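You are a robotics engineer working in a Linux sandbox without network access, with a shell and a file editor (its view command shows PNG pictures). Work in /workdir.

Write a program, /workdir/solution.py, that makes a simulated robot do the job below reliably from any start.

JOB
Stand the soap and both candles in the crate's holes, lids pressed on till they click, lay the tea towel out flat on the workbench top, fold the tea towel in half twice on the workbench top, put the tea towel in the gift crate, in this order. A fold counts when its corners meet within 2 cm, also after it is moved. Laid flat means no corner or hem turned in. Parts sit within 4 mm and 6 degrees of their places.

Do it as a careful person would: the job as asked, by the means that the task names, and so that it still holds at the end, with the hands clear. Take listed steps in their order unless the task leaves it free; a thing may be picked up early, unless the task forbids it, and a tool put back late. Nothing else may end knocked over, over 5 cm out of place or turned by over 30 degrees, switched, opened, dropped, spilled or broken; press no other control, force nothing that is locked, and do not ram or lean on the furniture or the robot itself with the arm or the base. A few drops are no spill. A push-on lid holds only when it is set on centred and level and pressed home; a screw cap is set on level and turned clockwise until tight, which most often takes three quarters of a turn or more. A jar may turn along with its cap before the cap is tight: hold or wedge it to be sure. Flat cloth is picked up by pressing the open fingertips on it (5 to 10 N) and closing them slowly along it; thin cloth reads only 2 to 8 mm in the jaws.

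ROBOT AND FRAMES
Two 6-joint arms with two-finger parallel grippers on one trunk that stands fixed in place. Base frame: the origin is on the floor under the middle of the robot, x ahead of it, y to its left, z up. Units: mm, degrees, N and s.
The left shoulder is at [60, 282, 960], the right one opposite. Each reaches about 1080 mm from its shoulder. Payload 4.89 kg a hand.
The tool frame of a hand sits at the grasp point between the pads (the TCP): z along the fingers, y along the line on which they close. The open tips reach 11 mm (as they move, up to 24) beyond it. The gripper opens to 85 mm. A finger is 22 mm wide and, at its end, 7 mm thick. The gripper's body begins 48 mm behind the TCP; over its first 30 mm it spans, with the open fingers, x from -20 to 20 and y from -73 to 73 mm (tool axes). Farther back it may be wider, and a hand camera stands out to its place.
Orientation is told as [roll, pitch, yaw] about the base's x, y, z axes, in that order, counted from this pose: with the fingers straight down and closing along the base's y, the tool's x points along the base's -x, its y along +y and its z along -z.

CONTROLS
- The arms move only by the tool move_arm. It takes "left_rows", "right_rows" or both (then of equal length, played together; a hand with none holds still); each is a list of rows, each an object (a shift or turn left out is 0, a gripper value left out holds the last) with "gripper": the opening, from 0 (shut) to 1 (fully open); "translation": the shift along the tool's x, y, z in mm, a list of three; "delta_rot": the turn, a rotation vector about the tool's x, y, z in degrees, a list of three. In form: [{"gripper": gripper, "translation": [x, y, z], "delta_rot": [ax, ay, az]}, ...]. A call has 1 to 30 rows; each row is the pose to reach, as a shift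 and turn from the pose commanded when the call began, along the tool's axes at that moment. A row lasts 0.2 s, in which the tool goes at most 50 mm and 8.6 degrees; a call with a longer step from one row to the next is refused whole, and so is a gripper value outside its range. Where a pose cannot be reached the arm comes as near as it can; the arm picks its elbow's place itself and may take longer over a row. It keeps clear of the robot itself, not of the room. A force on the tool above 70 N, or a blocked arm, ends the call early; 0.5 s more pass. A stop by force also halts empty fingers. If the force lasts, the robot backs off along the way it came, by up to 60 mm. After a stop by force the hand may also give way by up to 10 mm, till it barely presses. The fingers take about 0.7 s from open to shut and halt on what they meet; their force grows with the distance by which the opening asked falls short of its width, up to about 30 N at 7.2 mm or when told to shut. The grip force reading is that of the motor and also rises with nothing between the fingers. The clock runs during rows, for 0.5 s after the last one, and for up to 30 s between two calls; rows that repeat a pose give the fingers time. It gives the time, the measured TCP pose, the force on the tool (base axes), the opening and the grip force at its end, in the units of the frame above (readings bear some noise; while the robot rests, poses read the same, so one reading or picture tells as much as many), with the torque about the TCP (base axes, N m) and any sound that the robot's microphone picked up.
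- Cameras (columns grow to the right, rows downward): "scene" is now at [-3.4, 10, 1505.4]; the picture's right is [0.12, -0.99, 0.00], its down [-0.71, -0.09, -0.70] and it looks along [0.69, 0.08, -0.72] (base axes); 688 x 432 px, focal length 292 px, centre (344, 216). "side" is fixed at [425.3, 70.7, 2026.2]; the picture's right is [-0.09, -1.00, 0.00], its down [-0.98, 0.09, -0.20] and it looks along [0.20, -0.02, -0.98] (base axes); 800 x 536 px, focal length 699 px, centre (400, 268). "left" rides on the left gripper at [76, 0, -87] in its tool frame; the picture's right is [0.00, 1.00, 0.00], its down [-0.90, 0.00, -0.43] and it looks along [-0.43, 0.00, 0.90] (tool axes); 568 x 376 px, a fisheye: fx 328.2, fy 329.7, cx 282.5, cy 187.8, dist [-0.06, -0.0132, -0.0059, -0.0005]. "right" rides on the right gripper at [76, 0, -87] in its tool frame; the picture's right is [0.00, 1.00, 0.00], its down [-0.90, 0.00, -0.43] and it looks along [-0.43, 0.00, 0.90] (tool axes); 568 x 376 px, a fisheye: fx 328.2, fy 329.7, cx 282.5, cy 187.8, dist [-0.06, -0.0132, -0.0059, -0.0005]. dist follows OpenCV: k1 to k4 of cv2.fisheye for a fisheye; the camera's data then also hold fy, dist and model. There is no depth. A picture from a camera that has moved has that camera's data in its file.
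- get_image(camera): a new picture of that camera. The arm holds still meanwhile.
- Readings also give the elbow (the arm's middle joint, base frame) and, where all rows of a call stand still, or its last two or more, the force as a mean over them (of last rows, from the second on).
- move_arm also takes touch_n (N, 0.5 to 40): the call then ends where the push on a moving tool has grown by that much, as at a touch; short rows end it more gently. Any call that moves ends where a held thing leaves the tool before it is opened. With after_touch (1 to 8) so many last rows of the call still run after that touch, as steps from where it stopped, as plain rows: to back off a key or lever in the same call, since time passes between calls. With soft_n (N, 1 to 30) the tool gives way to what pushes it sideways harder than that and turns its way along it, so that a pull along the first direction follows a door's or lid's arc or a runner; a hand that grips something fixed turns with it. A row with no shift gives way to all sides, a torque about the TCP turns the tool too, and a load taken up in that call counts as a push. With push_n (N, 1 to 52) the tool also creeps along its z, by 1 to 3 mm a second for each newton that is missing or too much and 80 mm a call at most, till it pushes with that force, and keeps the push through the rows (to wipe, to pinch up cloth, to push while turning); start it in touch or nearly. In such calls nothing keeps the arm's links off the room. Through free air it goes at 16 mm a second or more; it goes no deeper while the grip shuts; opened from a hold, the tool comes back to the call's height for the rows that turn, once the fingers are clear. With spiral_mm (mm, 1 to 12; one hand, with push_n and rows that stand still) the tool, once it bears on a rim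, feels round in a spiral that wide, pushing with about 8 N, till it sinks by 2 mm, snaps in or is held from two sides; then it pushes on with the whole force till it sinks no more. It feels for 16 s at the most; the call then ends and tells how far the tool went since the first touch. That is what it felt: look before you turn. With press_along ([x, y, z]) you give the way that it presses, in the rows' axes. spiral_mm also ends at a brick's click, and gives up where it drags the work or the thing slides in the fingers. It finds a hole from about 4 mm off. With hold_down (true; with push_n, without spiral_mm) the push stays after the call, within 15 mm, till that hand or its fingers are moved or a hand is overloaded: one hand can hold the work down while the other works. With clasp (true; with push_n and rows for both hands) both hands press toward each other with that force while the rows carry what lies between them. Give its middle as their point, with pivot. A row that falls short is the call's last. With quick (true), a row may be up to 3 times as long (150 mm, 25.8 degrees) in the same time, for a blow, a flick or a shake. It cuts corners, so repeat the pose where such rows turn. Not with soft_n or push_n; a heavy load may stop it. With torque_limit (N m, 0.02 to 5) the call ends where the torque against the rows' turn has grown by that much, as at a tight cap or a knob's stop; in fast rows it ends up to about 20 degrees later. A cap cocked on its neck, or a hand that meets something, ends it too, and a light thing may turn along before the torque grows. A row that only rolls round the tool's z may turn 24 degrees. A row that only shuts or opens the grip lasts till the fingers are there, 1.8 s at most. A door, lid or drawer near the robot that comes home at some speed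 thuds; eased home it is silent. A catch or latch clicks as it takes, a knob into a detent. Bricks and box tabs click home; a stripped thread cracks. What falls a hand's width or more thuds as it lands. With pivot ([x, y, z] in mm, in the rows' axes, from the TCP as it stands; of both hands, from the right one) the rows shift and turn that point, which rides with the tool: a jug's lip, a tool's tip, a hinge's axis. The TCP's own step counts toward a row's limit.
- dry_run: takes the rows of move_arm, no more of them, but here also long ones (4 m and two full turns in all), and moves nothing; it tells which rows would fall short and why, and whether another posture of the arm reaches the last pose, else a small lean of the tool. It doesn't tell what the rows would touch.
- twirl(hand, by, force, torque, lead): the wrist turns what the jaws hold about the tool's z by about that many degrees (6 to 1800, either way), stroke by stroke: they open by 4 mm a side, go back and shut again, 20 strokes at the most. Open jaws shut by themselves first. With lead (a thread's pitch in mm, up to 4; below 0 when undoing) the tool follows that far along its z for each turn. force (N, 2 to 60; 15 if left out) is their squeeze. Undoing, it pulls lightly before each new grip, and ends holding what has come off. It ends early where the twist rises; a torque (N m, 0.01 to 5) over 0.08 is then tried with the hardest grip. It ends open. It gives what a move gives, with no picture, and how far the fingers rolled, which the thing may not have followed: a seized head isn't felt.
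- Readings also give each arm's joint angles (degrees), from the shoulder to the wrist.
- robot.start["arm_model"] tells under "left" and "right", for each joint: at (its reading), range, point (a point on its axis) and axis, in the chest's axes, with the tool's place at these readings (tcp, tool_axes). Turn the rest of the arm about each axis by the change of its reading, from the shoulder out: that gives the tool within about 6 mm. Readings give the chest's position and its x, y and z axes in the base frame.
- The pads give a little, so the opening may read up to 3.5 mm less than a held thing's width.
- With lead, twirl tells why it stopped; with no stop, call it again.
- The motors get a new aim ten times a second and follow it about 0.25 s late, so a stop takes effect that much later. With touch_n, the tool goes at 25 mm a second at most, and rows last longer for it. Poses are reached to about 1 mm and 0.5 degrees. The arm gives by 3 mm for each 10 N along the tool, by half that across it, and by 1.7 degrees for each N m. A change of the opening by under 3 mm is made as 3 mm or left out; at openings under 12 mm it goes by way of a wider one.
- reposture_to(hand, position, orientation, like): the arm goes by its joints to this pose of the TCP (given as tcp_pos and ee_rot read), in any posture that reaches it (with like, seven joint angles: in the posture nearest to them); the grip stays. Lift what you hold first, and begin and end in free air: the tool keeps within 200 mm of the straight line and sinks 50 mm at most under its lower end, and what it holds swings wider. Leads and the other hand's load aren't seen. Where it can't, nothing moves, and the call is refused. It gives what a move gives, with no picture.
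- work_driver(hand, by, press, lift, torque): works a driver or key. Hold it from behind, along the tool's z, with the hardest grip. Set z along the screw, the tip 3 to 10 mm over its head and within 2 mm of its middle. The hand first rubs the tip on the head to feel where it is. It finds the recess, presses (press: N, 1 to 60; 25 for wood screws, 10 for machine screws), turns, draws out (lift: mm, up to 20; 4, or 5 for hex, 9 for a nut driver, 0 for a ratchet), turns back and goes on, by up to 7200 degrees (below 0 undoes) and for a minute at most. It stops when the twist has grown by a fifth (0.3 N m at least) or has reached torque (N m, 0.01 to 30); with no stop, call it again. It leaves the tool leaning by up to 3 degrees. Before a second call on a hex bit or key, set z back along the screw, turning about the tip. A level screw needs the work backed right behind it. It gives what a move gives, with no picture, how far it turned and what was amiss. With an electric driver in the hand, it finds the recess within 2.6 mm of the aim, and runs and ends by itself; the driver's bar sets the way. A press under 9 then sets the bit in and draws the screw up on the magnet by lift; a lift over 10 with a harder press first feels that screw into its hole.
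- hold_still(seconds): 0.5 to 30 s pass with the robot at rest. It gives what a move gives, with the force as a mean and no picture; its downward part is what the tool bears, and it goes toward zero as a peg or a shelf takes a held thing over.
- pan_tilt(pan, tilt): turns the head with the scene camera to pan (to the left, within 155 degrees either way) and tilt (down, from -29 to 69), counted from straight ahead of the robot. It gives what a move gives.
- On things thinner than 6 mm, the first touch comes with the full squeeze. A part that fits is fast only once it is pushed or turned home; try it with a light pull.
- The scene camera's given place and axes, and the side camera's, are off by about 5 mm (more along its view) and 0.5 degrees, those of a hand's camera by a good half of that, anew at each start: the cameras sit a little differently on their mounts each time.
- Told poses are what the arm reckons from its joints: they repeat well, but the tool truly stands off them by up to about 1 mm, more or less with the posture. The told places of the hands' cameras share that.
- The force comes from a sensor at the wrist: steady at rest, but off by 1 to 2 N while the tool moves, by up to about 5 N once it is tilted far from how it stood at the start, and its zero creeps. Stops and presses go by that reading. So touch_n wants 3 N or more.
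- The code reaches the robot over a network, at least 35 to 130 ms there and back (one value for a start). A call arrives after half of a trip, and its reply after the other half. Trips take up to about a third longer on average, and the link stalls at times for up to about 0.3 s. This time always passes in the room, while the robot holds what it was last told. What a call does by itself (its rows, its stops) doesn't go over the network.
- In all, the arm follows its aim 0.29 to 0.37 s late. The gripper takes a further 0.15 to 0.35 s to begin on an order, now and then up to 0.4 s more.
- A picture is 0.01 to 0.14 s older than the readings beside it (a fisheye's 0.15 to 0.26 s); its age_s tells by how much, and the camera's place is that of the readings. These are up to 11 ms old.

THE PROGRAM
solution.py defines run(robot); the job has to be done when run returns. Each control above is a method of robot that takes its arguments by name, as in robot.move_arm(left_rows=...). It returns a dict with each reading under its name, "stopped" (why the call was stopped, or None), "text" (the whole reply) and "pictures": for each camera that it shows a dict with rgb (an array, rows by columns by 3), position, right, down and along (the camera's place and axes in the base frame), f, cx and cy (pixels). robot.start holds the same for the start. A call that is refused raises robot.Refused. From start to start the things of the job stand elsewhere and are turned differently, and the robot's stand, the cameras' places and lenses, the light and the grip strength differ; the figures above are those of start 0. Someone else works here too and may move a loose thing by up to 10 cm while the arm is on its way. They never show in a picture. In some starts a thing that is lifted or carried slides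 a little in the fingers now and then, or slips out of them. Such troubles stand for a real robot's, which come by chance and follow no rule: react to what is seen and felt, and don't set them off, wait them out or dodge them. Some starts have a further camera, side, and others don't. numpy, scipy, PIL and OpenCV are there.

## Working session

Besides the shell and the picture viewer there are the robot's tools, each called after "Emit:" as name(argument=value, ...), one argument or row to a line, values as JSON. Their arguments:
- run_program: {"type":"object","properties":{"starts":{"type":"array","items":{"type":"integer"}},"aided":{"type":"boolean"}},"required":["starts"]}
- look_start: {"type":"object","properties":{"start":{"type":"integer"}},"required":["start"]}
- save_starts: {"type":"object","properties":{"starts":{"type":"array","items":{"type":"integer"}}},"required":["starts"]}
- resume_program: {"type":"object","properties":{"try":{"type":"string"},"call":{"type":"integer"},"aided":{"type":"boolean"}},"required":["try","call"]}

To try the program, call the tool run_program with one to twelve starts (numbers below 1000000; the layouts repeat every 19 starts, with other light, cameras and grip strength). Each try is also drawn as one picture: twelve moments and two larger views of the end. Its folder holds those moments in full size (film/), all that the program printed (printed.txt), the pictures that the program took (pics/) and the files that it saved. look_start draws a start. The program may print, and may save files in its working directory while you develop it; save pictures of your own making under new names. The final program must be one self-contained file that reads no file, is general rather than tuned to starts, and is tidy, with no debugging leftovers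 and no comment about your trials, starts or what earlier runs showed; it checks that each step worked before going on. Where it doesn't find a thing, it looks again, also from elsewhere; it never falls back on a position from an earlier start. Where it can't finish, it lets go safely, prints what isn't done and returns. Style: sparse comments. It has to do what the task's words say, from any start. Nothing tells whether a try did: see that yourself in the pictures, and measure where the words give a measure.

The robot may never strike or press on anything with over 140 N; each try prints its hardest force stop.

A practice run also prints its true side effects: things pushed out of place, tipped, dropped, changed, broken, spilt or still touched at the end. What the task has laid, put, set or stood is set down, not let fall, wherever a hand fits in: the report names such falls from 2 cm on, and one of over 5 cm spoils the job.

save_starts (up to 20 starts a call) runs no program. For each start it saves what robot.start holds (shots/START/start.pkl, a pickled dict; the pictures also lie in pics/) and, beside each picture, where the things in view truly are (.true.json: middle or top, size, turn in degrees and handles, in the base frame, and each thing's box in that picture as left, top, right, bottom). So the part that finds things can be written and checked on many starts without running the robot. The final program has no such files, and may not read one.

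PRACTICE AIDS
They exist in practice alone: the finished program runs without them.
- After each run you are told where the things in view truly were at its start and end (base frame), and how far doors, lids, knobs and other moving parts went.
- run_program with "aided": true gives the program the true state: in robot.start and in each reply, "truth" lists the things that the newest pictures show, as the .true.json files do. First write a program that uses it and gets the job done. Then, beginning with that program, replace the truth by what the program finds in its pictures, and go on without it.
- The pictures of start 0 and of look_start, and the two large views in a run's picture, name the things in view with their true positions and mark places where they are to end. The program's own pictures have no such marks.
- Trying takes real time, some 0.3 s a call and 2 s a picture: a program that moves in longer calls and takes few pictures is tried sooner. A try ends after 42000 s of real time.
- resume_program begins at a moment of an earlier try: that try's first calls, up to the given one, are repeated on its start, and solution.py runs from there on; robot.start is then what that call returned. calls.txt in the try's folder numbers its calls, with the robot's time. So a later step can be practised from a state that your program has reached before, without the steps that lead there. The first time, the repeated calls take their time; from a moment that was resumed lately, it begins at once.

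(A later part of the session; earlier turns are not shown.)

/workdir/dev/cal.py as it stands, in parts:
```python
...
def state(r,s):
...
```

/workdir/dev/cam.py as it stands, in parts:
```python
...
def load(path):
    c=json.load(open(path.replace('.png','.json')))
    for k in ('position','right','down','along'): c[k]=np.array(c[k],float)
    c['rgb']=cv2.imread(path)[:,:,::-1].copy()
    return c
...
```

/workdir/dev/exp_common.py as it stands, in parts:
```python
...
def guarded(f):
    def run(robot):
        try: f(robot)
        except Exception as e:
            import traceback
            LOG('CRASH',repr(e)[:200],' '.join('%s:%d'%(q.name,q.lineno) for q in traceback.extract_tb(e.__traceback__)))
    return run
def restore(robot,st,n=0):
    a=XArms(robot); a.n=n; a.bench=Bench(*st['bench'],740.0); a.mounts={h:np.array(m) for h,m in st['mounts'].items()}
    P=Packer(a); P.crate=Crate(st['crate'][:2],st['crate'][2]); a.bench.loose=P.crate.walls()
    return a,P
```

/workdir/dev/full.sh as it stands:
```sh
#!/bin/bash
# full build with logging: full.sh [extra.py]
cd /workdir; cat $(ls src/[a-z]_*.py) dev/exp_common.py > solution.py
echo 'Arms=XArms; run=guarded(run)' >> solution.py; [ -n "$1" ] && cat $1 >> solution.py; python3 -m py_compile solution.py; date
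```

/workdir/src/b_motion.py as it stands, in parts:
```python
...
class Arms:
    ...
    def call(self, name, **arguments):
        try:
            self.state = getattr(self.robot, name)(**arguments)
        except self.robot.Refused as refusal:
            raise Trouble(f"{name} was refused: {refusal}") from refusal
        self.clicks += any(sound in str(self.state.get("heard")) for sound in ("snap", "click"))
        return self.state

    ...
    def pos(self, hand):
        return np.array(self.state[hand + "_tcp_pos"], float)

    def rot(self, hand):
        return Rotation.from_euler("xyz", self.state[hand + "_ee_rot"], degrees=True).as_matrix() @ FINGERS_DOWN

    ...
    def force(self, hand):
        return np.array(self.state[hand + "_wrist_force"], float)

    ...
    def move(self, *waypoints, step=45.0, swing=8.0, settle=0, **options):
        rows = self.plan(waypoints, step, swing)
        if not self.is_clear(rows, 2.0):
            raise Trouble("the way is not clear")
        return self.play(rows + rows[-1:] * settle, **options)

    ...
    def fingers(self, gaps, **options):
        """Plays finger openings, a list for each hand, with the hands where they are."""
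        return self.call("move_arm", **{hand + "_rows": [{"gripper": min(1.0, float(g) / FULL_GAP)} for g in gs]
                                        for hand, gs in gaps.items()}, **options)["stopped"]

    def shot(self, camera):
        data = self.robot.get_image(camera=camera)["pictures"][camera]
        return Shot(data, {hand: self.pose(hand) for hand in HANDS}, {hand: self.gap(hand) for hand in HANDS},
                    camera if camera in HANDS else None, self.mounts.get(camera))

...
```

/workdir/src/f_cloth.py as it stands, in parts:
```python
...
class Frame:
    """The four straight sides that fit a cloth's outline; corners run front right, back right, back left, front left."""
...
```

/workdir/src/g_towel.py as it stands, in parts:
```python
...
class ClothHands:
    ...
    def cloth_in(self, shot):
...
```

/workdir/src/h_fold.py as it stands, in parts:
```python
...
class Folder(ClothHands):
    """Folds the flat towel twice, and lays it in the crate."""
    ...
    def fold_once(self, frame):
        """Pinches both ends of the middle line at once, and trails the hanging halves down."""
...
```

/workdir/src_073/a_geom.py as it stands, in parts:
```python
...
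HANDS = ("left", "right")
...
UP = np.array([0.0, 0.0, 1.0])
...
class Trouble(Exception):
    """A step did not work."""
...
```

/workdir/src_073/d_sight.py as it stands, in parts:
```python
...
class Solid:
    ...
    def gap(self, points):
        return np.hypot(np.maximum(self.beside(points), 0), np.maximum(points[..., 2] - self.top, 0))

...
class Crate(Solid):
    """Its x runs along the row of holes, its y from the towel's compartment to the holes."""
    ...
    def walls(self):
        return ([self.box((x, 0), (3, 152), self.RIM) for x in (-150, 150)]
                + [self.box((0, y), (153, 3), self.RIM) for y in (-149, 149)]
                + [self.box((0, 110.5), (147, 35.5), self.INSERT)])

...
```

```bash
cd /workdir; cat > /tmp/e2.py <<'E'
ST={'bench': (418.0, -532.0), 'crate': [672.0, 230.0, 89.0], 'mounts': {'left': [-0.76, 1.76, 0.2, 0.34, -0.07, -0.08], 'right': [-0.63, 3.8, 2.47, -0.32, 0.08, 0.03]}}
def rd(a,tag):
    print(tag,'t%.1f'%a.state['t'],[(a.gap(h),round(a.pos(h)[2]-740,1),a.force(h).round(1).tolist(),a.state[h+'_grip_force']) for h in HANDS],a.state['stopped'] or '')
def pics(a,tag):
    for h in HANDS: cv2.imwrite('p_%s_%s.png'%(tag,h),a.robot.get_image(camera=h)['pictures'][h]['rgb'][:,:,::-1])
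def main(robot):
    a,P=restore(robot,ST,184); F=Folder(a,P)
    T=[t for t in robot.get_image(camera='right')['truth'] if t['name']=='gift crate' and 'top' in t]
    if T: P.crate=Crate(T[0]['top'][:2],T[0]['yaw']); a.bench.loose=P.crate.walls()
    frame=Frame(F.cloth_in(a.shot('right')))
    def gather(hands,force):
        rd(a,'down %.1f'%force)
        a.call("move_arm", **{hand + "_rows": [{}] * 5 for hand in hands}, push_n=10); rd(a,'pushed')
        shares = [*np.linspace(1, 0, 2 + int(max(map(a.gap, hands)) / 7))[1:], 0, 0]
        a.fingers({hand: [share * a.gap(hand) for share in shares] for hand in hands}, push_n=10); rd(a,'shut'); print(a.state['text'][-400:])
        pics(a,'shut')
        a.call('hold_still',seconds=0.5); rd(a,'still')
        a.move({h:(a.pos(h)+30*UP,a.rot(h)) for h in HANDS},step=18,settle=2); rd(a,'up'); pics(a,'up')
        raise Trouble('end')
    F.gather=gather
    with contextlib.suppress(Trouble): F.fold_once(frame)
run=guarded(main)
E
bash dev/full.sh /tmp/e2.py; python3 - <<'E'
import json
print([t for t in json.load(open('/workdir/shots/7/pics/000_scene.true.json')) if 'crate' in t['name']])
E
grep -n "class Crate" -A16 src/d_sight.py
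```

```text
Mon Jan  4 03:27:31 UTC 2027
99:class Crate(Solid):
100-    """Its x runs along the row of holes, its y from the towel's compartment to the holes."""
101-
102-    FLOOR, INSERT, RIM = BENCH_TOP + 6, BENCH_TOP + 26, BENCH_TOP + 32
103-
104-    def __init__(self, xy, yaw):
105-        super().__init__(xy, yaw, (153.0, 152.0), 0.0, self.RIM)
106-
107-    def box(self, local, half, top, radius=0.0):
108-        return Solid(self.place(local), self.yaw, half, radius, top)
109-
110-    def slot(self):
111-        return self.box((0, 110), (35.7, 13.0), self.INSERT)
112-
113-    def holes(self):
114-        return [self.box((x, 110), (0, 0), self.INSERT, 25.6) for x in (-97, 97)]
115-Traceback (most recent call last):
  File "<stdin>", line 2, in <module>
TypeError: string indices must be integers, not 'str'
```

```bash
cd /workdir; sed -i "s/\[672.0, 230.0, 89.0\]/[618.0, 261.0, 89.0]/; /gift crate/d; /if T: P.crate/d" /tmp/e2.py; bash dev/full.sh /tmp/e2.py; tail -22 solution.py
```

```text
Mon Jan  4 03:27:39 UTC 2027
    return a,P
Arms=XArms; run=guarded(run)
ST={'bench': (418.0, -532.0), 'crate': [618.0, 261.0, 89.0], 'mounts': {'left': [-0.76, 1.76, 0.2, 0.34, -0.07, -0.08], 'right': [-0.63, 3.8, 2.47, -0.32, 0.08, 0.03]}}
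def rd(a,tag):
    print(tag,'t%.1f'%a.state['t'],[(a.gap(h),round(a.pos(h)[2]-740,1),a.force(h).round(1).tolist(),a.state[h+'_grip_force']) for h in HANDS],a.state['stopped'] or '')
def pics(a,tag):
    for h in HANDS: cv2.imwrite('p_%s_%s.png'%(tag,h),a.robot.get_image(camera=h)['pictures'][h]['rgb'][:,:,::-1])
def main(robot):
    a,P=restore(robot,ST,184); F=Folder(a,P)
    frame=Frame(F.cloth_in(a.shot('right')))
    def gather(hands,force):
        rd(a,'down %.1f'%force)
        a.call("move_arm", **{hand + "_rows": [{}] * 5 for hand in hands}, push_n=10); rd(a,'pushed')
        shares = [*np.linspace(1, 0, 2 + int(max(map(a.gap, hands)) / 7))[1:], 0, 0]
        a.fingers({hand: [share * a.gap(hand) for share in shares] for hand in hands}, push_n=10); rd(a,'shut'); print(a.state['text'][-400:])
        pics(a,'shut')
        a.call('hold_still',seconds=0.5); rd(a,'still')
        a.move({h:(a.pos(h)+30*UP,a.rot(h)) for h in HANDS},step=18,settle=2); rd(a,'up'); pics(a,'up')
        raise Trouble('end')
    F.gather=gather
    with contextlib.suppress(Trouble): F.fold_once(frame)
run=guarded(main)
```

Emit:
resume_program(
  try="073_start140",
  call=184,
  aided=true,
)

```text
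start 140: the program ran to its end; ended at 427 s after 15 calls; force stops 0; side effects: gift towel is still touched; picture: runs/075_start140/film.png
truly, at the start (base frame, mm): green potted candle middle [622.0, 48.0, 770.0], turned 88.0 degrees; green potted candle middle [628.0, 232.0, 770.0], turned 88.0 degrees; purple soap bar middle [652.0, 139.0, 770.0], turned 96.0 degrees; wooden candle lid middle [719.0, 67.0, 756.0], turned 88.0 degrees; wooden candle lid middle [725.0, 207.0, 756.0], turned 88.0 degrees; tea towel middle [622.0, -367.0, 764.0], its own corners [[595.0, -389.0, 741.0], [739.0, -345.0, 741.0], [620.0, -302.0, 776.0], [466.0, -385.0, 741.0]], 18% lying open; workbench top top [648.0, 60.0, 740.0], turned -90.0 degrees; gift crate top [672.0, 138.0, 746.0], turned 88.0 degrees; candle pyramid leaflet middle [851.0, 280.0, 991.0], turned -90.0 degrees; ribbon rack leaflet middle [851.0, -160.0, 991.0], turned -90.0 degrees; gift crate middle [637.0, 140.0, 756.0], turned 88.0 degrees
truly, at the end (base frame, mm): green potted candle middle [504.0, 162.0, 770.0], turned 90.0 degrees; green potted candle middle [502.0, 356.0, 770.0], turned 90.0 degrees; purple soap bar middle [503.0, 259.0, 770.0], turned 91.0 degrees; wooden candle lid middle [504.0, 161.0, 798.0], turned 92.0 degrees; wooden candle lid middle [503.0, 356.0, 798.0], turned 91.0 degrees; tea towel middle [592.0, -211.0, 743.0], its own corners [[756.0, -430.0, 741.0], [756.0, 8.0, 741.0], [430.0, 4.0, 743.0], [430.0, -428.0, 746.0]], 93% lying open; workbench top top [648.0, 60.0, 740.0], turned -90.0 degrees; gift crate top [649.0, 261.0, 746.0], turned 91.0 degrees; ribbon rack leaflet middle [851.0, -160.0, 991.0], turned -90.0 degrees
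down 10.4 t412.9 [(47.7, np.float64(37.4), [0.6, -0.4, -0.2], 0.0), (47.7, np.float64(39.0), [0.3, 0.9, 0.1], 0.0)] 
pushed t414.6 [(48.9, np.float64(22.9), [-1.0, 1.6, 12.6], 2.2), (48.9, np.float64(24.6), [-2.8, -0.2, 9.5], 1.9)] 
shut t423.9 [(8.1, np.float64(26.2), [1.4, 0.0, 9.7], 2.9), (8.1, np.float64(27.9), [-2.2, -0.3, 10.1], 6.0)] 
r_gap: 8.1
right_grip_force: 6.0
right_joint angles: [6.1, 43.6, 0.0, 92.0, 145.7, 91.4, 7.1]
right_elbow: [351.0, -381.9, 1268.0]
left joints allow a turn about the tool's z of: [220.0, -120.0]
right joints allow a turn about the tool's z of: [160.0, -180.0]
chest position: [-0.3, 0.3, 959.9]
chest axes: [[1.0, 0.0, 0.0004], [0.0, 1.0, -0.0001], [-0.0004, 0.0001, 1.0]]
head pan, tilt: [5.0, 49.7]
still t425.2 [(8.1, np.float64(26.2), [1.6, -0.4, 9.8], 2.8), (8.1, np.float64(27.9), [-2.1, 0.2, 10.3], 5.6)] 
up t426.4 [(2.4, np.float64(51.2), [0.4, -0.4, 0.4], 20.4), (0.0, np.float64(52.5), [-0.4, 0.1, 0.1], 13.7)] stopped in row 4 (right hand): the held thing left the tool; the commanded pose is now the measured one
```

```bash
cd /workdir; ls; wc -l src/*; cat dev/final.sh; cat dev/full.sh; cat /tmp/e2.py | tail -80
```

```text
__pycache__
dev
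pics
runs
shots
solution.py
src
src_064
src_073
src_before_final_fixes
start0
viz
    86 src/a_geom.py
   317 src/b_motion.py
   165 src/c_camera.py
   318 src/d_sight.py
   477 src/e_parts.py
   339 src/f_cloth.py
   435 src/g_towel.py
   350 src/h_fold.py
    76 src/z_main.py
  2563 total
#!/bin/bash
cd /workdir; cat $(ls src/[a-z]_*.py) | grep -vE '^\s*(LOG|TW)\(' > ${1:-solution.py}; python3 -m py_compile ${1:-solution.py}; python3 -m pyflakes ${1:-solution.py} 2>&1 | head; wc -l ${1:-solution.py}; date
#!/bin/bash
# full build with logging: full.sh [extra.py]
cd /workdir; cat $(ls src/[a-z]_*.py) dev/exp_common.py > solution.py
echo 'Arms=XArms; run=guarded(run)' >> solution.py; [ -n "$1" ] && cat $1 >> solution.py; python3 -m py_compile solution.py; date
ST={'bench': (418.0, -532.0), 'crate': [618.0, 261.0, 89.0], 'mounts': {'left': [-0.76, 1.76, 0.2, 0.34, -0.07, -0.08], 'right': [-0.63, 3.8, 2.47, -0.32, 0.08, 0.03]}}
def rd(a,tag):
    print(tag,'t%.1f'%a.state['t'],[(a.gap(h),round(a.pos(h)[2]-740,1),a.force(h).round(1).tolist(),a.state[h+'_grip_force']) for h in HANDS],a.state['stopped'] or '')
def pics(a,tag):
    for h in HANDS: cv2.imwrite('p_%s_%s.png'%(tag,h),a.robot.get_image(camera=h)['pictures'][h]['rgb'][:,:,::-1])
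def main(robot):
    a,P=restore(robot,ST,184); F=Folder(a,P)
    frame=Frame(F.cloth_in(a.shot('right')))
    def gather(hands,force):
        rd(a,'down %.1f'%force)
        a.call("move_arm", **{hand + "_rows": [{}] * 5 for hand in hands}, push_n=10); rd(a,'pushed')
        shares = [*np.linspace(1, 0, 2 + int(max(map(a.gap, hands)) / 7))[1:], 0, 0]
        a.fingers({hand: [share * a.gap(hand) for share in shares] for hand in hands}, push_n=10); rd(a,'shut'); print(a.state['text'][-400:])
        pics(a,'shut')
        a.call('hold_still',seconds=0.5); rd(a,'still')
        a.move({h:(a.pos(h)+30*UP,a.rot(h)) for h in HANDS},step=18,settle=2); rd(a,'up'); pics(a,'up')
        raise Trouble('end')
    F.gather=gather
    with contextlib.suppress(Trouble): F.fold_once(frame)
run=guarded(main)
```

```bash
cd /workdir; cat src/g_towel.py
```

```text
# ---------------------------------------------------------------- handling the towel

class ClothHands:
    """Pinches up the towel, carries it and sets it down."""

    def __init__(self, arms, packer):
        self.arms, self.packer, self.bench = arms, packer, arms.bench
        self.held = {}

    def left_end(self):
        return min(self.packer.crate.rim()[0][:, 1].min(), self.bench.right + 700)

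    def cloth_in(self, shot):
        if shot is None:
            return None
        rim = self.packer.crate.box((0, 0), (160, 160), 0).rim(40)[0]
        shot.hide([at(xy, z) for xy in rim for z in (BENCH_TOP, Crate.RIM + 5)])
        for part in self.packer.packed():
            shot.hide(part.hull())
        cloth = Cloth(shot, self.bench)
        return cloth if cloth.found else None

    def see(self, hand, xy, away, yaw=0.0, spread=45):
        return self.cloth_in(self.arms.look(hand, at(xy, self.bench.top), away, yaw, spread, gap=0.0))

    def survey(self, *views):
        """Looks over the free part of the bench, and from other places if the towel is not seen."""
        front, right = self.bench.front, self.bench.right
        for hand, x, y, away in (*views, ("right", 176, self.left_end() - right - 290, 560), ("right", 176, 220, 480),
                                 ("left", 176, 480, 520)):
            self.packer.park(OTHER[hand])
            cloth = self.see(hand, (front + x, right + y), away, spread=15)
            if cloth:
                TW(self.arms, "survey", hand)
                return cloth
        raise Trouble("the towel was not found")

    def check_holds(self):
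        if any(self.arms.gap(hand) < 1.0 for hand in self.held):
            raise Trouble("the towel slipped out")

    def gather(self, hands, force):
        """Presses the open fingertips on the cloth and slowly shuts them."""
        arms = self.arms
        for _ in range(6):
            arms.call("move_arm", **{hand + "_rows": [{}] * 5 for hand in hands}, push_n=force)
            shares = [*np.linspace(1, 0, 2 + int(max(map(arms.gap, hands)) / 7))[1:], 0, 0]
            if not arms.fingers({hand: [share * arms.gap(hand) for share in shares] for hand in hands}, push_n=force):
                return
            LOG("cut", [arms.gap(hand) for hand in hands], arms.state["stopped"][:60])
        raise Trouble("the fingers did not get along the towel")

    def pinch_pose(self, hand, pinches, widest):
        """The most upright pose that pinches a corner with both fingertips on the bench, its opening and its turn."""
        options = []
        for k, (xy, way, width) in enumerate(pinches):
            askew = range(-widest, widest + 1, 15) if k == len(pinches) - 1 else (0,)
            for turn, flip, pitch in itertools.product(askew, (0, 180), (0, 10, -10, 20, -20, 30, -30, 40, -40)):
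                r = tool(bearing(way) + turn + flip, pitch)
                options.append((50 * k + abs(turn) + 0.2 * flip + 0.7 * abs(pitch),
                                tips_on(at(xy, self.bench.top + 3), r, width), r, width, turn + flip))
        costs, p, r, widths, turns = map(np.array, zip(*sorted(options, key=lambda option: option[0])))
        room = np.minimum(*(self.arms.room(hand, p + lift * UP, r, self.arms.pose(OTHER[hand])) for lift in (-6, 60)))
        for k in np.flatnonzero(room > 12)[:6]:
            if self.arms.route({hand: (p[k] + 60 * UP, r[k])}) is not None:
                return p[k], r[k], widths[k], turns[k]
        return None

    def look_closer(self, hand, corner):
        """The corner as the hand sees it from right above; the same one, if that is no news."""
        cloth = self.cloth_in(self.arms.shot(hand))
        if cloth is None:
            return corner
        seen = cloth.corner_near(corner.tip, 25)
        LOG("take", hand, corner.tip - [self.bench.front, self.bench.right], corner.true, seen.true, seen.tip - corner.tip)
        if dist(seen.tip, corner.tip) > 30:
            raise Trouble("the towel is not where it was")
        if not seen.true or seen.inward @ corner.inward < 0.5:
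            return corner
        return corner if corner.true and dist(seen.tip, corner.tip) < 3 and seen.edge @ corner.edge > 0.98 else seen

    def take(self, hand, corner, widest=45, top_layer=False):
        """Pinches up a corner, or with a lighter touch only its top layer; tells whether there is room for that."""
        arms, force = self.arms, 4 if top_layer else 7
        for attempt in range(4):
            pose = self.pinch_pose(hand, corner.pinches(top_layer), widest)
            if pose is None:
                LOG("no pose", corner.tip - [self.bench.front, self.bench.right], corner.inward)
                return False
            p, r, width, turn = pose
            arms.travel({hand: (p + 60 * UP, r, width)}, settle=3)
            aimed, corner = corner, self.look_closer(hand, corner)
            if corner is not aimed and attempt < 2:
                continue
            tare = arms.push(hand)
            arms.move({hand: (p + 6 * UP, r)}, step=15)
            self.gather([hand], max(force + tare, 2.0))
            LOG("pinched", hand, width, turn, round(angle_between(r, stood_up(r))), arms.gap(hand))
            if arms.gap(hand) >= 1.0:
                self.held[hand] = turn
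                return True
            arms.rise(hand, 50)
            force += 1.5
        raise Trouble("the towel could not be pinched")

    def touch_poses(self, strokes):
        """For each hand the most upright turn in which its shut fingers can wipe from one point to another."""
        options = sorted((abs(pitch) + abs(roll) + 0.05 * abs(yaw), yaw, pitch, roll) for yaw in range(-90, 91, 30)
                         for pitch in (0, 10, 20, 30) for roll in (0, -15, 15, -30, 30))
        r = np.array([tool(0, pitch, roll) @ turned(UP, -yaw) for _, yaw, pitch, roll in options])
        for inward in (0, 30, 60):
            paths = {hand: np.array([[tips_on(at(xy - [0, SIDE[hand] * inward], self.bench.top + z), each, 0.0) for each in r]
                                     for xy, z in ((start, 50), (start, 0), (end, 0), (end, 50))])
                     for hand, (start, end) in strokes.items()}
            fitting = {hand: np.flatnonzero(np.min([self.arms.room(hand, p, r) for p in path], axis=0) > 10)[:25]
                       for hand, path in paths.items()}
            for picks in sorted(itertools.product(*fitting.values()), key=sum):
                steps = [{hand: (paths[hand][i, k], r[k], 0.0) for hand, k in zip(strokes, picks)} for i in range(4)]
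                if min(map(self.arms.clearance, steps)) > 10:
                    return steps
        raise Trouble("there is no room to smooth the towel")

    def wipe(self, strokes, force=5.0):
        """Sets the fingertips on the cloth and draws it along."""
        arms = self.arms
        above, start, end, _ = self.touch_poses(strokes)
        arms.travel(above, settle=3)
        LOG("tare", *map(arms.push, strokes))
        force += max(0.0, *map(arms.push, strokes))
        arms.move({hand: (p + 5 * UP, r) for hand, (p, r, _) in start.items()}, step=15)
        arms.fingers({hand: [0.0] * 5 for hand in strokes}, push_n=force)
        rows = arms.plan([{hand: (arms.pos(hand) + end[hand][0] - start[hand][0], arms.rot(hand)) for hand in strokes}], 6)
        arms.play(rows + rows[-1:] * 2, push_n=force)
        LOG("wiped", [(arms.pos(h) - end[h][0]).round(1).tolist() for h in strokes], [arms.force(h).round().tolist() for h in strokes])
        arms.move({hand: (arms.pos(hand) + 45 * UP, arms.rot(hand)) for hand in strokes}, step=15)

    def overhangs(self, cloth):
        return (cloth.outline[:, 0] < self.bench.front + 8).sum() >= 30

    def draw_back(self, cloth, back, *views):
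        """Draws a towel that hangs over the front by its back corners, till they are that far in; gives it as seen then."""
        front = self.bench.front
        for force in (5, 6, 8, 10):
            if not self.overhangs(cloth) or cloth.outline[:, 0].max() > front + back + 8:
                break
            strokes = {}
            for hand in HANDS:
                end = cloth.end_toward(heading(45 * SIDE[hand]))
                half = cloth.outline[SIDE[hand] * (cloth.outline[:, 1] - cloth.middle[1]) > 80]
                start = end.tip + 32 * end.inward
                strokes[hand] = start, start + [front + back - half[:, 0].max(initial=end.tip[0]), 4 * SIDE[hand]]
            LOG("draw back", *[np.array(s) - [self.bench.front, self.bench.right] for s in strokes.values()])
            if max(end[0] - start[0] for start, end in strokes.values()) < 5:
                break
            self.wipe(strokes, force)
            cloth = self.survey(*views)
        return cloth

    def grip(self, hand):
        return self.arms.pos(hand) + GRIP * self.arms.rot(hand)[:, 2]

    def holding(self, hand, point, inward, dip):
        """The pose that has the pinch at a point, with the held corner's cloth leading inward and dipping."""
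        r = turned(at(normal(heading(inward)), 0), dip) @ tool(inward + self.held[hand])
        return np.asarray(point, float) - GRIP * r[:, 2], r

    def carry(self, waypoints, step=25.0, free_end=True, settle=0):
        arms = self.arms
        rows = arms.bend(arms.plan(waypoints, step, 7.0), free_end)
        if rows is None:
            raise Trouble("there is no room to carry the towel")
        rows = arms.plan(rows, 1.5 * step, 8.0)
        stopped = arms.play(rows + rows[-1:] * settle)
        if stopped:
            raise Trouble(stopped)
        self.check_holds()

    def both(self, x, y, height, span):
        """Both pinches in a line, with its middle at y."""
        return {hand: self.holding(hand, [x, y + SIDE[hand] * span / 2, self.bench.top + height], -SIDE[hand] * 90, 10)
                for hand in HANDS}

    def shake(self, *swings):
        """Shakes the hanging towel, a few times out and back in each of these ways."""
        poses = {hand: self.arms.pose(hand) for hand in self.held}
        swings = [{hand: (p + swing, r) for hand, (p, r) in poses.items()} for swing in swings]
        rows = [row for swing in swings if self.arms.clearance(swing) > 8 for row in [swing, poses] * 3]
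        LOG("shake", len(rows))
        self.arms.play(rows + [poses] * 5, quick=True)
        self.check_holds()

    def put_down(self, *hands):
        """Lowers what the hands hold onto the bench, well away from its front edge, and lets go."""
        arms, bench = self.arms, self.bench
        for hand in hands:
            if arms.gap(hand) < 1.0 and hand in self.held:
                self.let_go(hand)
        hands = [hand for hand in hands if hand in self.held]
        if not hands:
            return
        grips = {hand: self.grip(hand) for hand in hands}
        if max(grip[2] for grip in grips.values()) > bench.top + 30:
            spots = {hand: [np.clip(grip[0], bench.front + 220, bench.front + 290),
                            np.clip(grip[1], bench.right + 100, self.left_end() - 50)] for hand, grip in grips.items()}
            for high in (True, False):
                with contextlib.suppress(Trouble):
                    self.carry([{hand: (at(spots[hand], z) - GRIP * r[:, 2], r) for hand in hands
                                 for z, r in [(grips[hand][2], arms.rot(hand)) if high else
                                              (bench.top + 20, stood_up(arms.rot(hand)))]}])
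        self.let_go(*hands)

    def let_go(self, *hands):
        self.arms.fingers({hand: [15.0, 30.0, 45.0, 45.0] for hand in hands})
        for hand in hands:
            self.held.pop(hand, None)
            self.arms.rise(hand, 80, 20)


class Spreader(ClothHands):
    """Lays the towel out flat, to the right of the crate."""

    doubled = None

    def take_any(self, cloth, attempt, folded):
        """Gets the right hand on a true corner, or else on some end; draws the heap out if it lies too near the side."""
        corners = sorted((c for c in cloth.corners if c.true), key=lambda c: 0.1 * c.tip[0] - c.run)
        if attempt % 3 < 2 and any(self.take("right", corner, 90, folded) for corner in corners[attempt % 3:] + corners[:1]):
            return True
        rim = cloth.outline[cloth.real][::30]
        spots = [cloth.rim_at(tip) for tip in rim[np.argsort(-rim @ heading(90 + 25 * (attempt % 3)))][:8]]
        if cloth.middle[1] > self.bench.right + 200:
            return any(self.take("right", spot, 90) for spot in spots)
        for hand, spot in ((hand, spot) for hand in ("right", "left") for spot in spots):
            self.packer.park(OTHER[hand])
            if self.take(hand, spot, 90):
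                r = self.arms.rot(hand)
                self.carry([{hand: (at(xy, self.bench.top + z) - GRIP * r[:, 2], r)} for xy, z in (
                    (self.grip(hand), 25), ([self.bench.front + 220, self.bench.right + 430], 25))], 20)
                self.let_go(hand)
                break
        return False

    def hang(self):
        """Hangs the towel from the right hand; gives how far it hangs down."""
        arms, bench = self.arms, self.bench
        arms.rise("right", 50, 20)
        top = np.array([bench.front + 175, bench.right + 330, bench.top + 570])
        half = at((self.grip("right") + top) / 2, bench.top + 240)
        self.carry([{"right": self.holding("right", point, 90, 40)} for point in (half, top)], 30)
        self.shake((-110, 0, 0), (0, -110, 0))
        for yaw, pitch in ((-88, 52), (-80, 52), (-88, 40), (-75, 40)):
            r = tool(yaw, pitch)
            p = at(top[:2] - 370 * heading(yaw), bench.top + 270) - r @ CAMERA_AT
            if arms.clearance({"left": (p, r)}) > 15 and arms.route({"left": (p, r)}) is not None:
                arms.travel({"left": (p, r, FULL_GAP)}, settle=4)
                end = hanging_end(arms.shot("left"), bench, top)
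                TW(arms, "hang")
                LOG("end", None if end is None else end - [bench.front, bench.right, bench.top])
                self.packer.park("left")
                self.check_holds()
                if end is not None:
                    return top[2] - end[2]
        return TOWEL_LONG

    def trail(self, length):
        """Skims the hanging towel's lowest corner over the bench till it comes to lie open; gives that corner."""
        bench = self.bench
        x, first, last = bench.front + 175, self.left_end() - 70, bench.right + 130
        for inward in (90, 55, 125):
            for legs in ((first, 60), (first, 30)), ((last + 85, -55), (last, -115)):
                self.carry([{"right": self.holding("right", [x, y, bench.top + length + up], inward, 40)}
                            for y, up in legs], 22, settle=4)
            TW(self.arms, "trail")
            cloth = self.see("left", (x, last + 150), 360)
            if cloth is None:
                raise Trouble("the towel's end was not found")
            end = cloth.end_toward(heading(90), 25)
            LOG("lowest", end.tip - [bench.front, bench.right], end.true, end.run)
            if end.true or inward == 125 or length < 420:
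                return end
            self.packer.park("left")

    def take_diagonal(self):
        """From any hold of the right hand to a hand on each of two opposite corners."""
        for attempt in range(6):
            length = self.hang()
            hand = "left" if length > 490 else "right"
            end = self.trail((length + 515) / 2 if hand == "left" else length)
            if hand == "right":
                self.packer.park("left")
                self.put_down("right")
            if not self.take(hand, end, 60, hand == "right" and attempt > 0 and end.run > 55):
                raise Trouble("there is no room to take the towel's end")
            if hand == "left":
                return
        raise Trouble("no corner of the towel was caught")

    def stretch(self):
        """Lifts both held corners and draws them apart till the cloth stays taut; gives the span."""
        arms, bench = self.arms, self.bench
        span = np.clip(dist(*map(self.grip, HANDS)), 370, 410) - 20
        for hand in HANDS:
            if arms.pos(hand)[2] < bench.top + 60:
                arms.rise(hand, 40, 20)
        self.carry([self.both(bench.front + 170, bench.right + 200 + span / 2, 350, span)], settle=2)
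        way, last = unit(self.grip("left") - self.grip("right")), 0.0
        for _ in range(4):
            p, r = arms.pose("left")
            taut = arms.move({"left": (p + (615 - dist(*map(self.grip, HANDS))) * way, r)}, step=4, touch_n=5)
            span = dist(*map(self.grip, HANDS))
            LOG("span", span, bool(taut), [arms.force(hand).round().tolist() for hand in HANDS], [arms.gap(h) for h in HANDS])
            if not taut:
                raise Trouble("the towel slipped out")
            arms.move({"left": (arms.pos("left") - 16 * way, r)})
            self.shake((0, 0, 70), (-115, 0, 0))
            if span < last + 8 or span > 520:
                break
            last = span
        return span

    def change_corner(self, span):
        """Lays the doubled towel down, and moves one hand on to the corner of its upper half."""
        front, y = self.bench.front, self.left_end() - 29 - max(span, 480) / 2
        self.carry([self.both(front + x, y + aside, height, span - 18)
                    for x, aside, height in ((50, 60, 320), (60, 40, 240), (160, 0, 150), (300, 0, 60))], 22, settle=2)
        cloth = self.cloth_in(self.arms.shot("scene"))
        TW(self.arms, "laid")
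        if cloth is None or not cloth.real.any():
            raise Trouble("the towel's corners were not seen")
        tips = cloth.tips(y)
        if dist(*tips.values()) > 390:
            raise Trouble("the towel shows a long edge")
        hand = cloth.upper_tip(tips)
        self.put_down(hand)
        cloth = self.see(hand, tips[hand] + [20, 0], 330)
        LOG("apex", hand, tips[hand] - [front, y])
        if cloth is None or not self.take(hand, cloth.corner_near(cloth.tips(y)[hand], 50)):
            raise Trouble("the towel's corner was not found")

    @staticmethod
    def long_edges(cloth):
        """The right and left corners of the long edges that lie open across the bench, at the front and at the back."""
        true = sorted((c for c in cloth.corners if c.run > 55), key=lambda c: c.tip[1])
        return {"front" if a.hem[0] > 0 else "back": (a, b) for a, b in itertools.combinations(true, 2)
                if 370 < dist(a.tip, b.tip) < TOWEL_LONG + 12 and cloth.area > 0.4 * TOWEL_LONG * TOWEL_SHORT
                and min(a.edge @ unit(b.tip - a.tip), b.edge @ unit(a.tip - b.tip), a.hem @ b.hem, unit(b.tip - a.tip)[1]) > 0.7}

    def take_long_edge(self, right, left):
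        if max(right.tip[0], left.tip[0]) > self.bench.front + 290:
            spots = {hand: c.tip + 35 * c.edge + 100 * c.hem for hand, c in zip(HANDS, (left, right))}
            self.wipe({hand: (xy, xy - [75, 0]) for hand, xy in spots.items()})
            right, left = self.long_edges(self.survey()).get("back", (right, left))
        if not (self.take("right", right, 15) and self.take("left", left, 15)):
            raise Trouble("there is no room to take the towel")

    def lay(self, span):
        """Skims the hanging towel toward the robot and lays it down; if it lies open, with the held edge over the front."""
        arms, front, y = self.arms, self.bench.front, self.left_end() - 300

        def draw(*points):
            self.carry([self.both(front + x, y, height, span - 9) for x, height in points], 18, settle=4)

        draw((345, 325), (345, 293))
        TW(arms, "before")
        draw((195, 245), (20, 50), (-36, 4))
        cloth = self.cloth_in(arms.shot("scene"))
        TW(arms, "midlay")
        if span < 412 or cloth is None or not cloth.reaches_back(front + 210, y, span - 20):
            draw((0, 40), (90, 25))
            self.doubled = "front"
        arms.fingers({hand: [15.0, 30.0, 45.0, 45.0, 45.0] for hand in HANDS})
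        self.held.clear()
        self.carry([{hand: (arms.pos(hand) + [-20, 0, 70], arms.rot(hand)) for hand in HANDS}], 20)

    def turn_over(self, span):
        """Lays the hanging towel away from the robot, so that a corner that was tucked under stands up at the front."""
        self.carry([self.both(self.bench.front + x, self.left_end() - 300, height, span - 9)
                    for x, height in ((30, 330), (40, 285), (170, 170), (315, 18))], 18, settle=4)
        self.let_go(*HANDS)
        self.doubled = "back"

    def brush(self, frame):
        """Flicks the turned-in corners outward with a fingertip just clear of the cloth, and presses them flat."""
        for k in frame.ears():
            hand, tip = "right" if k < 2 else "left", frame.corners[k]
            inward = unit(unit(frame.corners[k - 1] - tip) + unit(frame.corners[k - 3] - tip))
            self.packer.park(OTHER[hand])
            with contextlib.suppress(Trouble):
                above, *stroke, away = self.touch_poses({hand: (tip + (2 * frame.blunt[k] + 35) * inward, tip + 14 * inward)})
                self.arms.travel(above, settle=2)
                self.arms.move(*({hand: (step[hand][0] + 9 * UP, step[hand][1])} for step in stroke), step=8, settle=2)
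                TW(self.arms, "brushed", hand)
                self.arms.press(hand, 5)
                self.arms.move(away, step=15)
        return Frame(self.survey()) if frame.ears() else frame

    def open_out(self, diagonal, over=False):
        """From a hold of both hands, corner by corner till the towel can be laid open."""
        for _ in range(3):
            span = self.stretch()
            if span < 340:
                break
            if span < 490 and not diagonal:
                return self.turn_over(span) if over else self.lay(span)
            self.change_corner(min(span, 565))
            diagonal = False
        raise Trouble("the hands are not on a long edge")

    def spread(self, folded):
        """Works on the towel till it is seen to lie flat; gives its frame."""
        again = afresh = doubts = 0
        while self.arms.has_time():
            cloth, doubled, self.doubled = self.survey(), self.doubled, None
            try:
                frame = self.brush(Frame(self.draw_back(cloth, 345) if np.ptp(cloth.outline[:, 1]) > 340 else cloth))
                if frame.shows(FLAT):
                    doubts += 1
                    if not frame.ears() or doubts > 2:
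                        return frame
                edges = self.long_edges(frame.cloth)
                sides = [side for side in ("front", "back") if side in edges and side != doubled]
                if sides and again < 3 + (doubled == "back"):
                    over = "front" in sides and not doubled and bool(frame.ears() & {1, 2})
                    side, again = "front" if over else sides[again % len(sides)], again + 1
                    self.take_long_edge(*edges[side])
                    self.open_out(False, over)
                else:
                    afresh, again = afresh + 1, 0
                    if self.take_any(frame.cloth, afresh - 1, folded and afresh == 1):
                        self.take_diagonal()
                        self.open_out(True)
            except Trouble:
                TW(self.arms, "trouble")
                self.put_down(*self.held)
        raise Trouble("the towel could not be laid flat")
```

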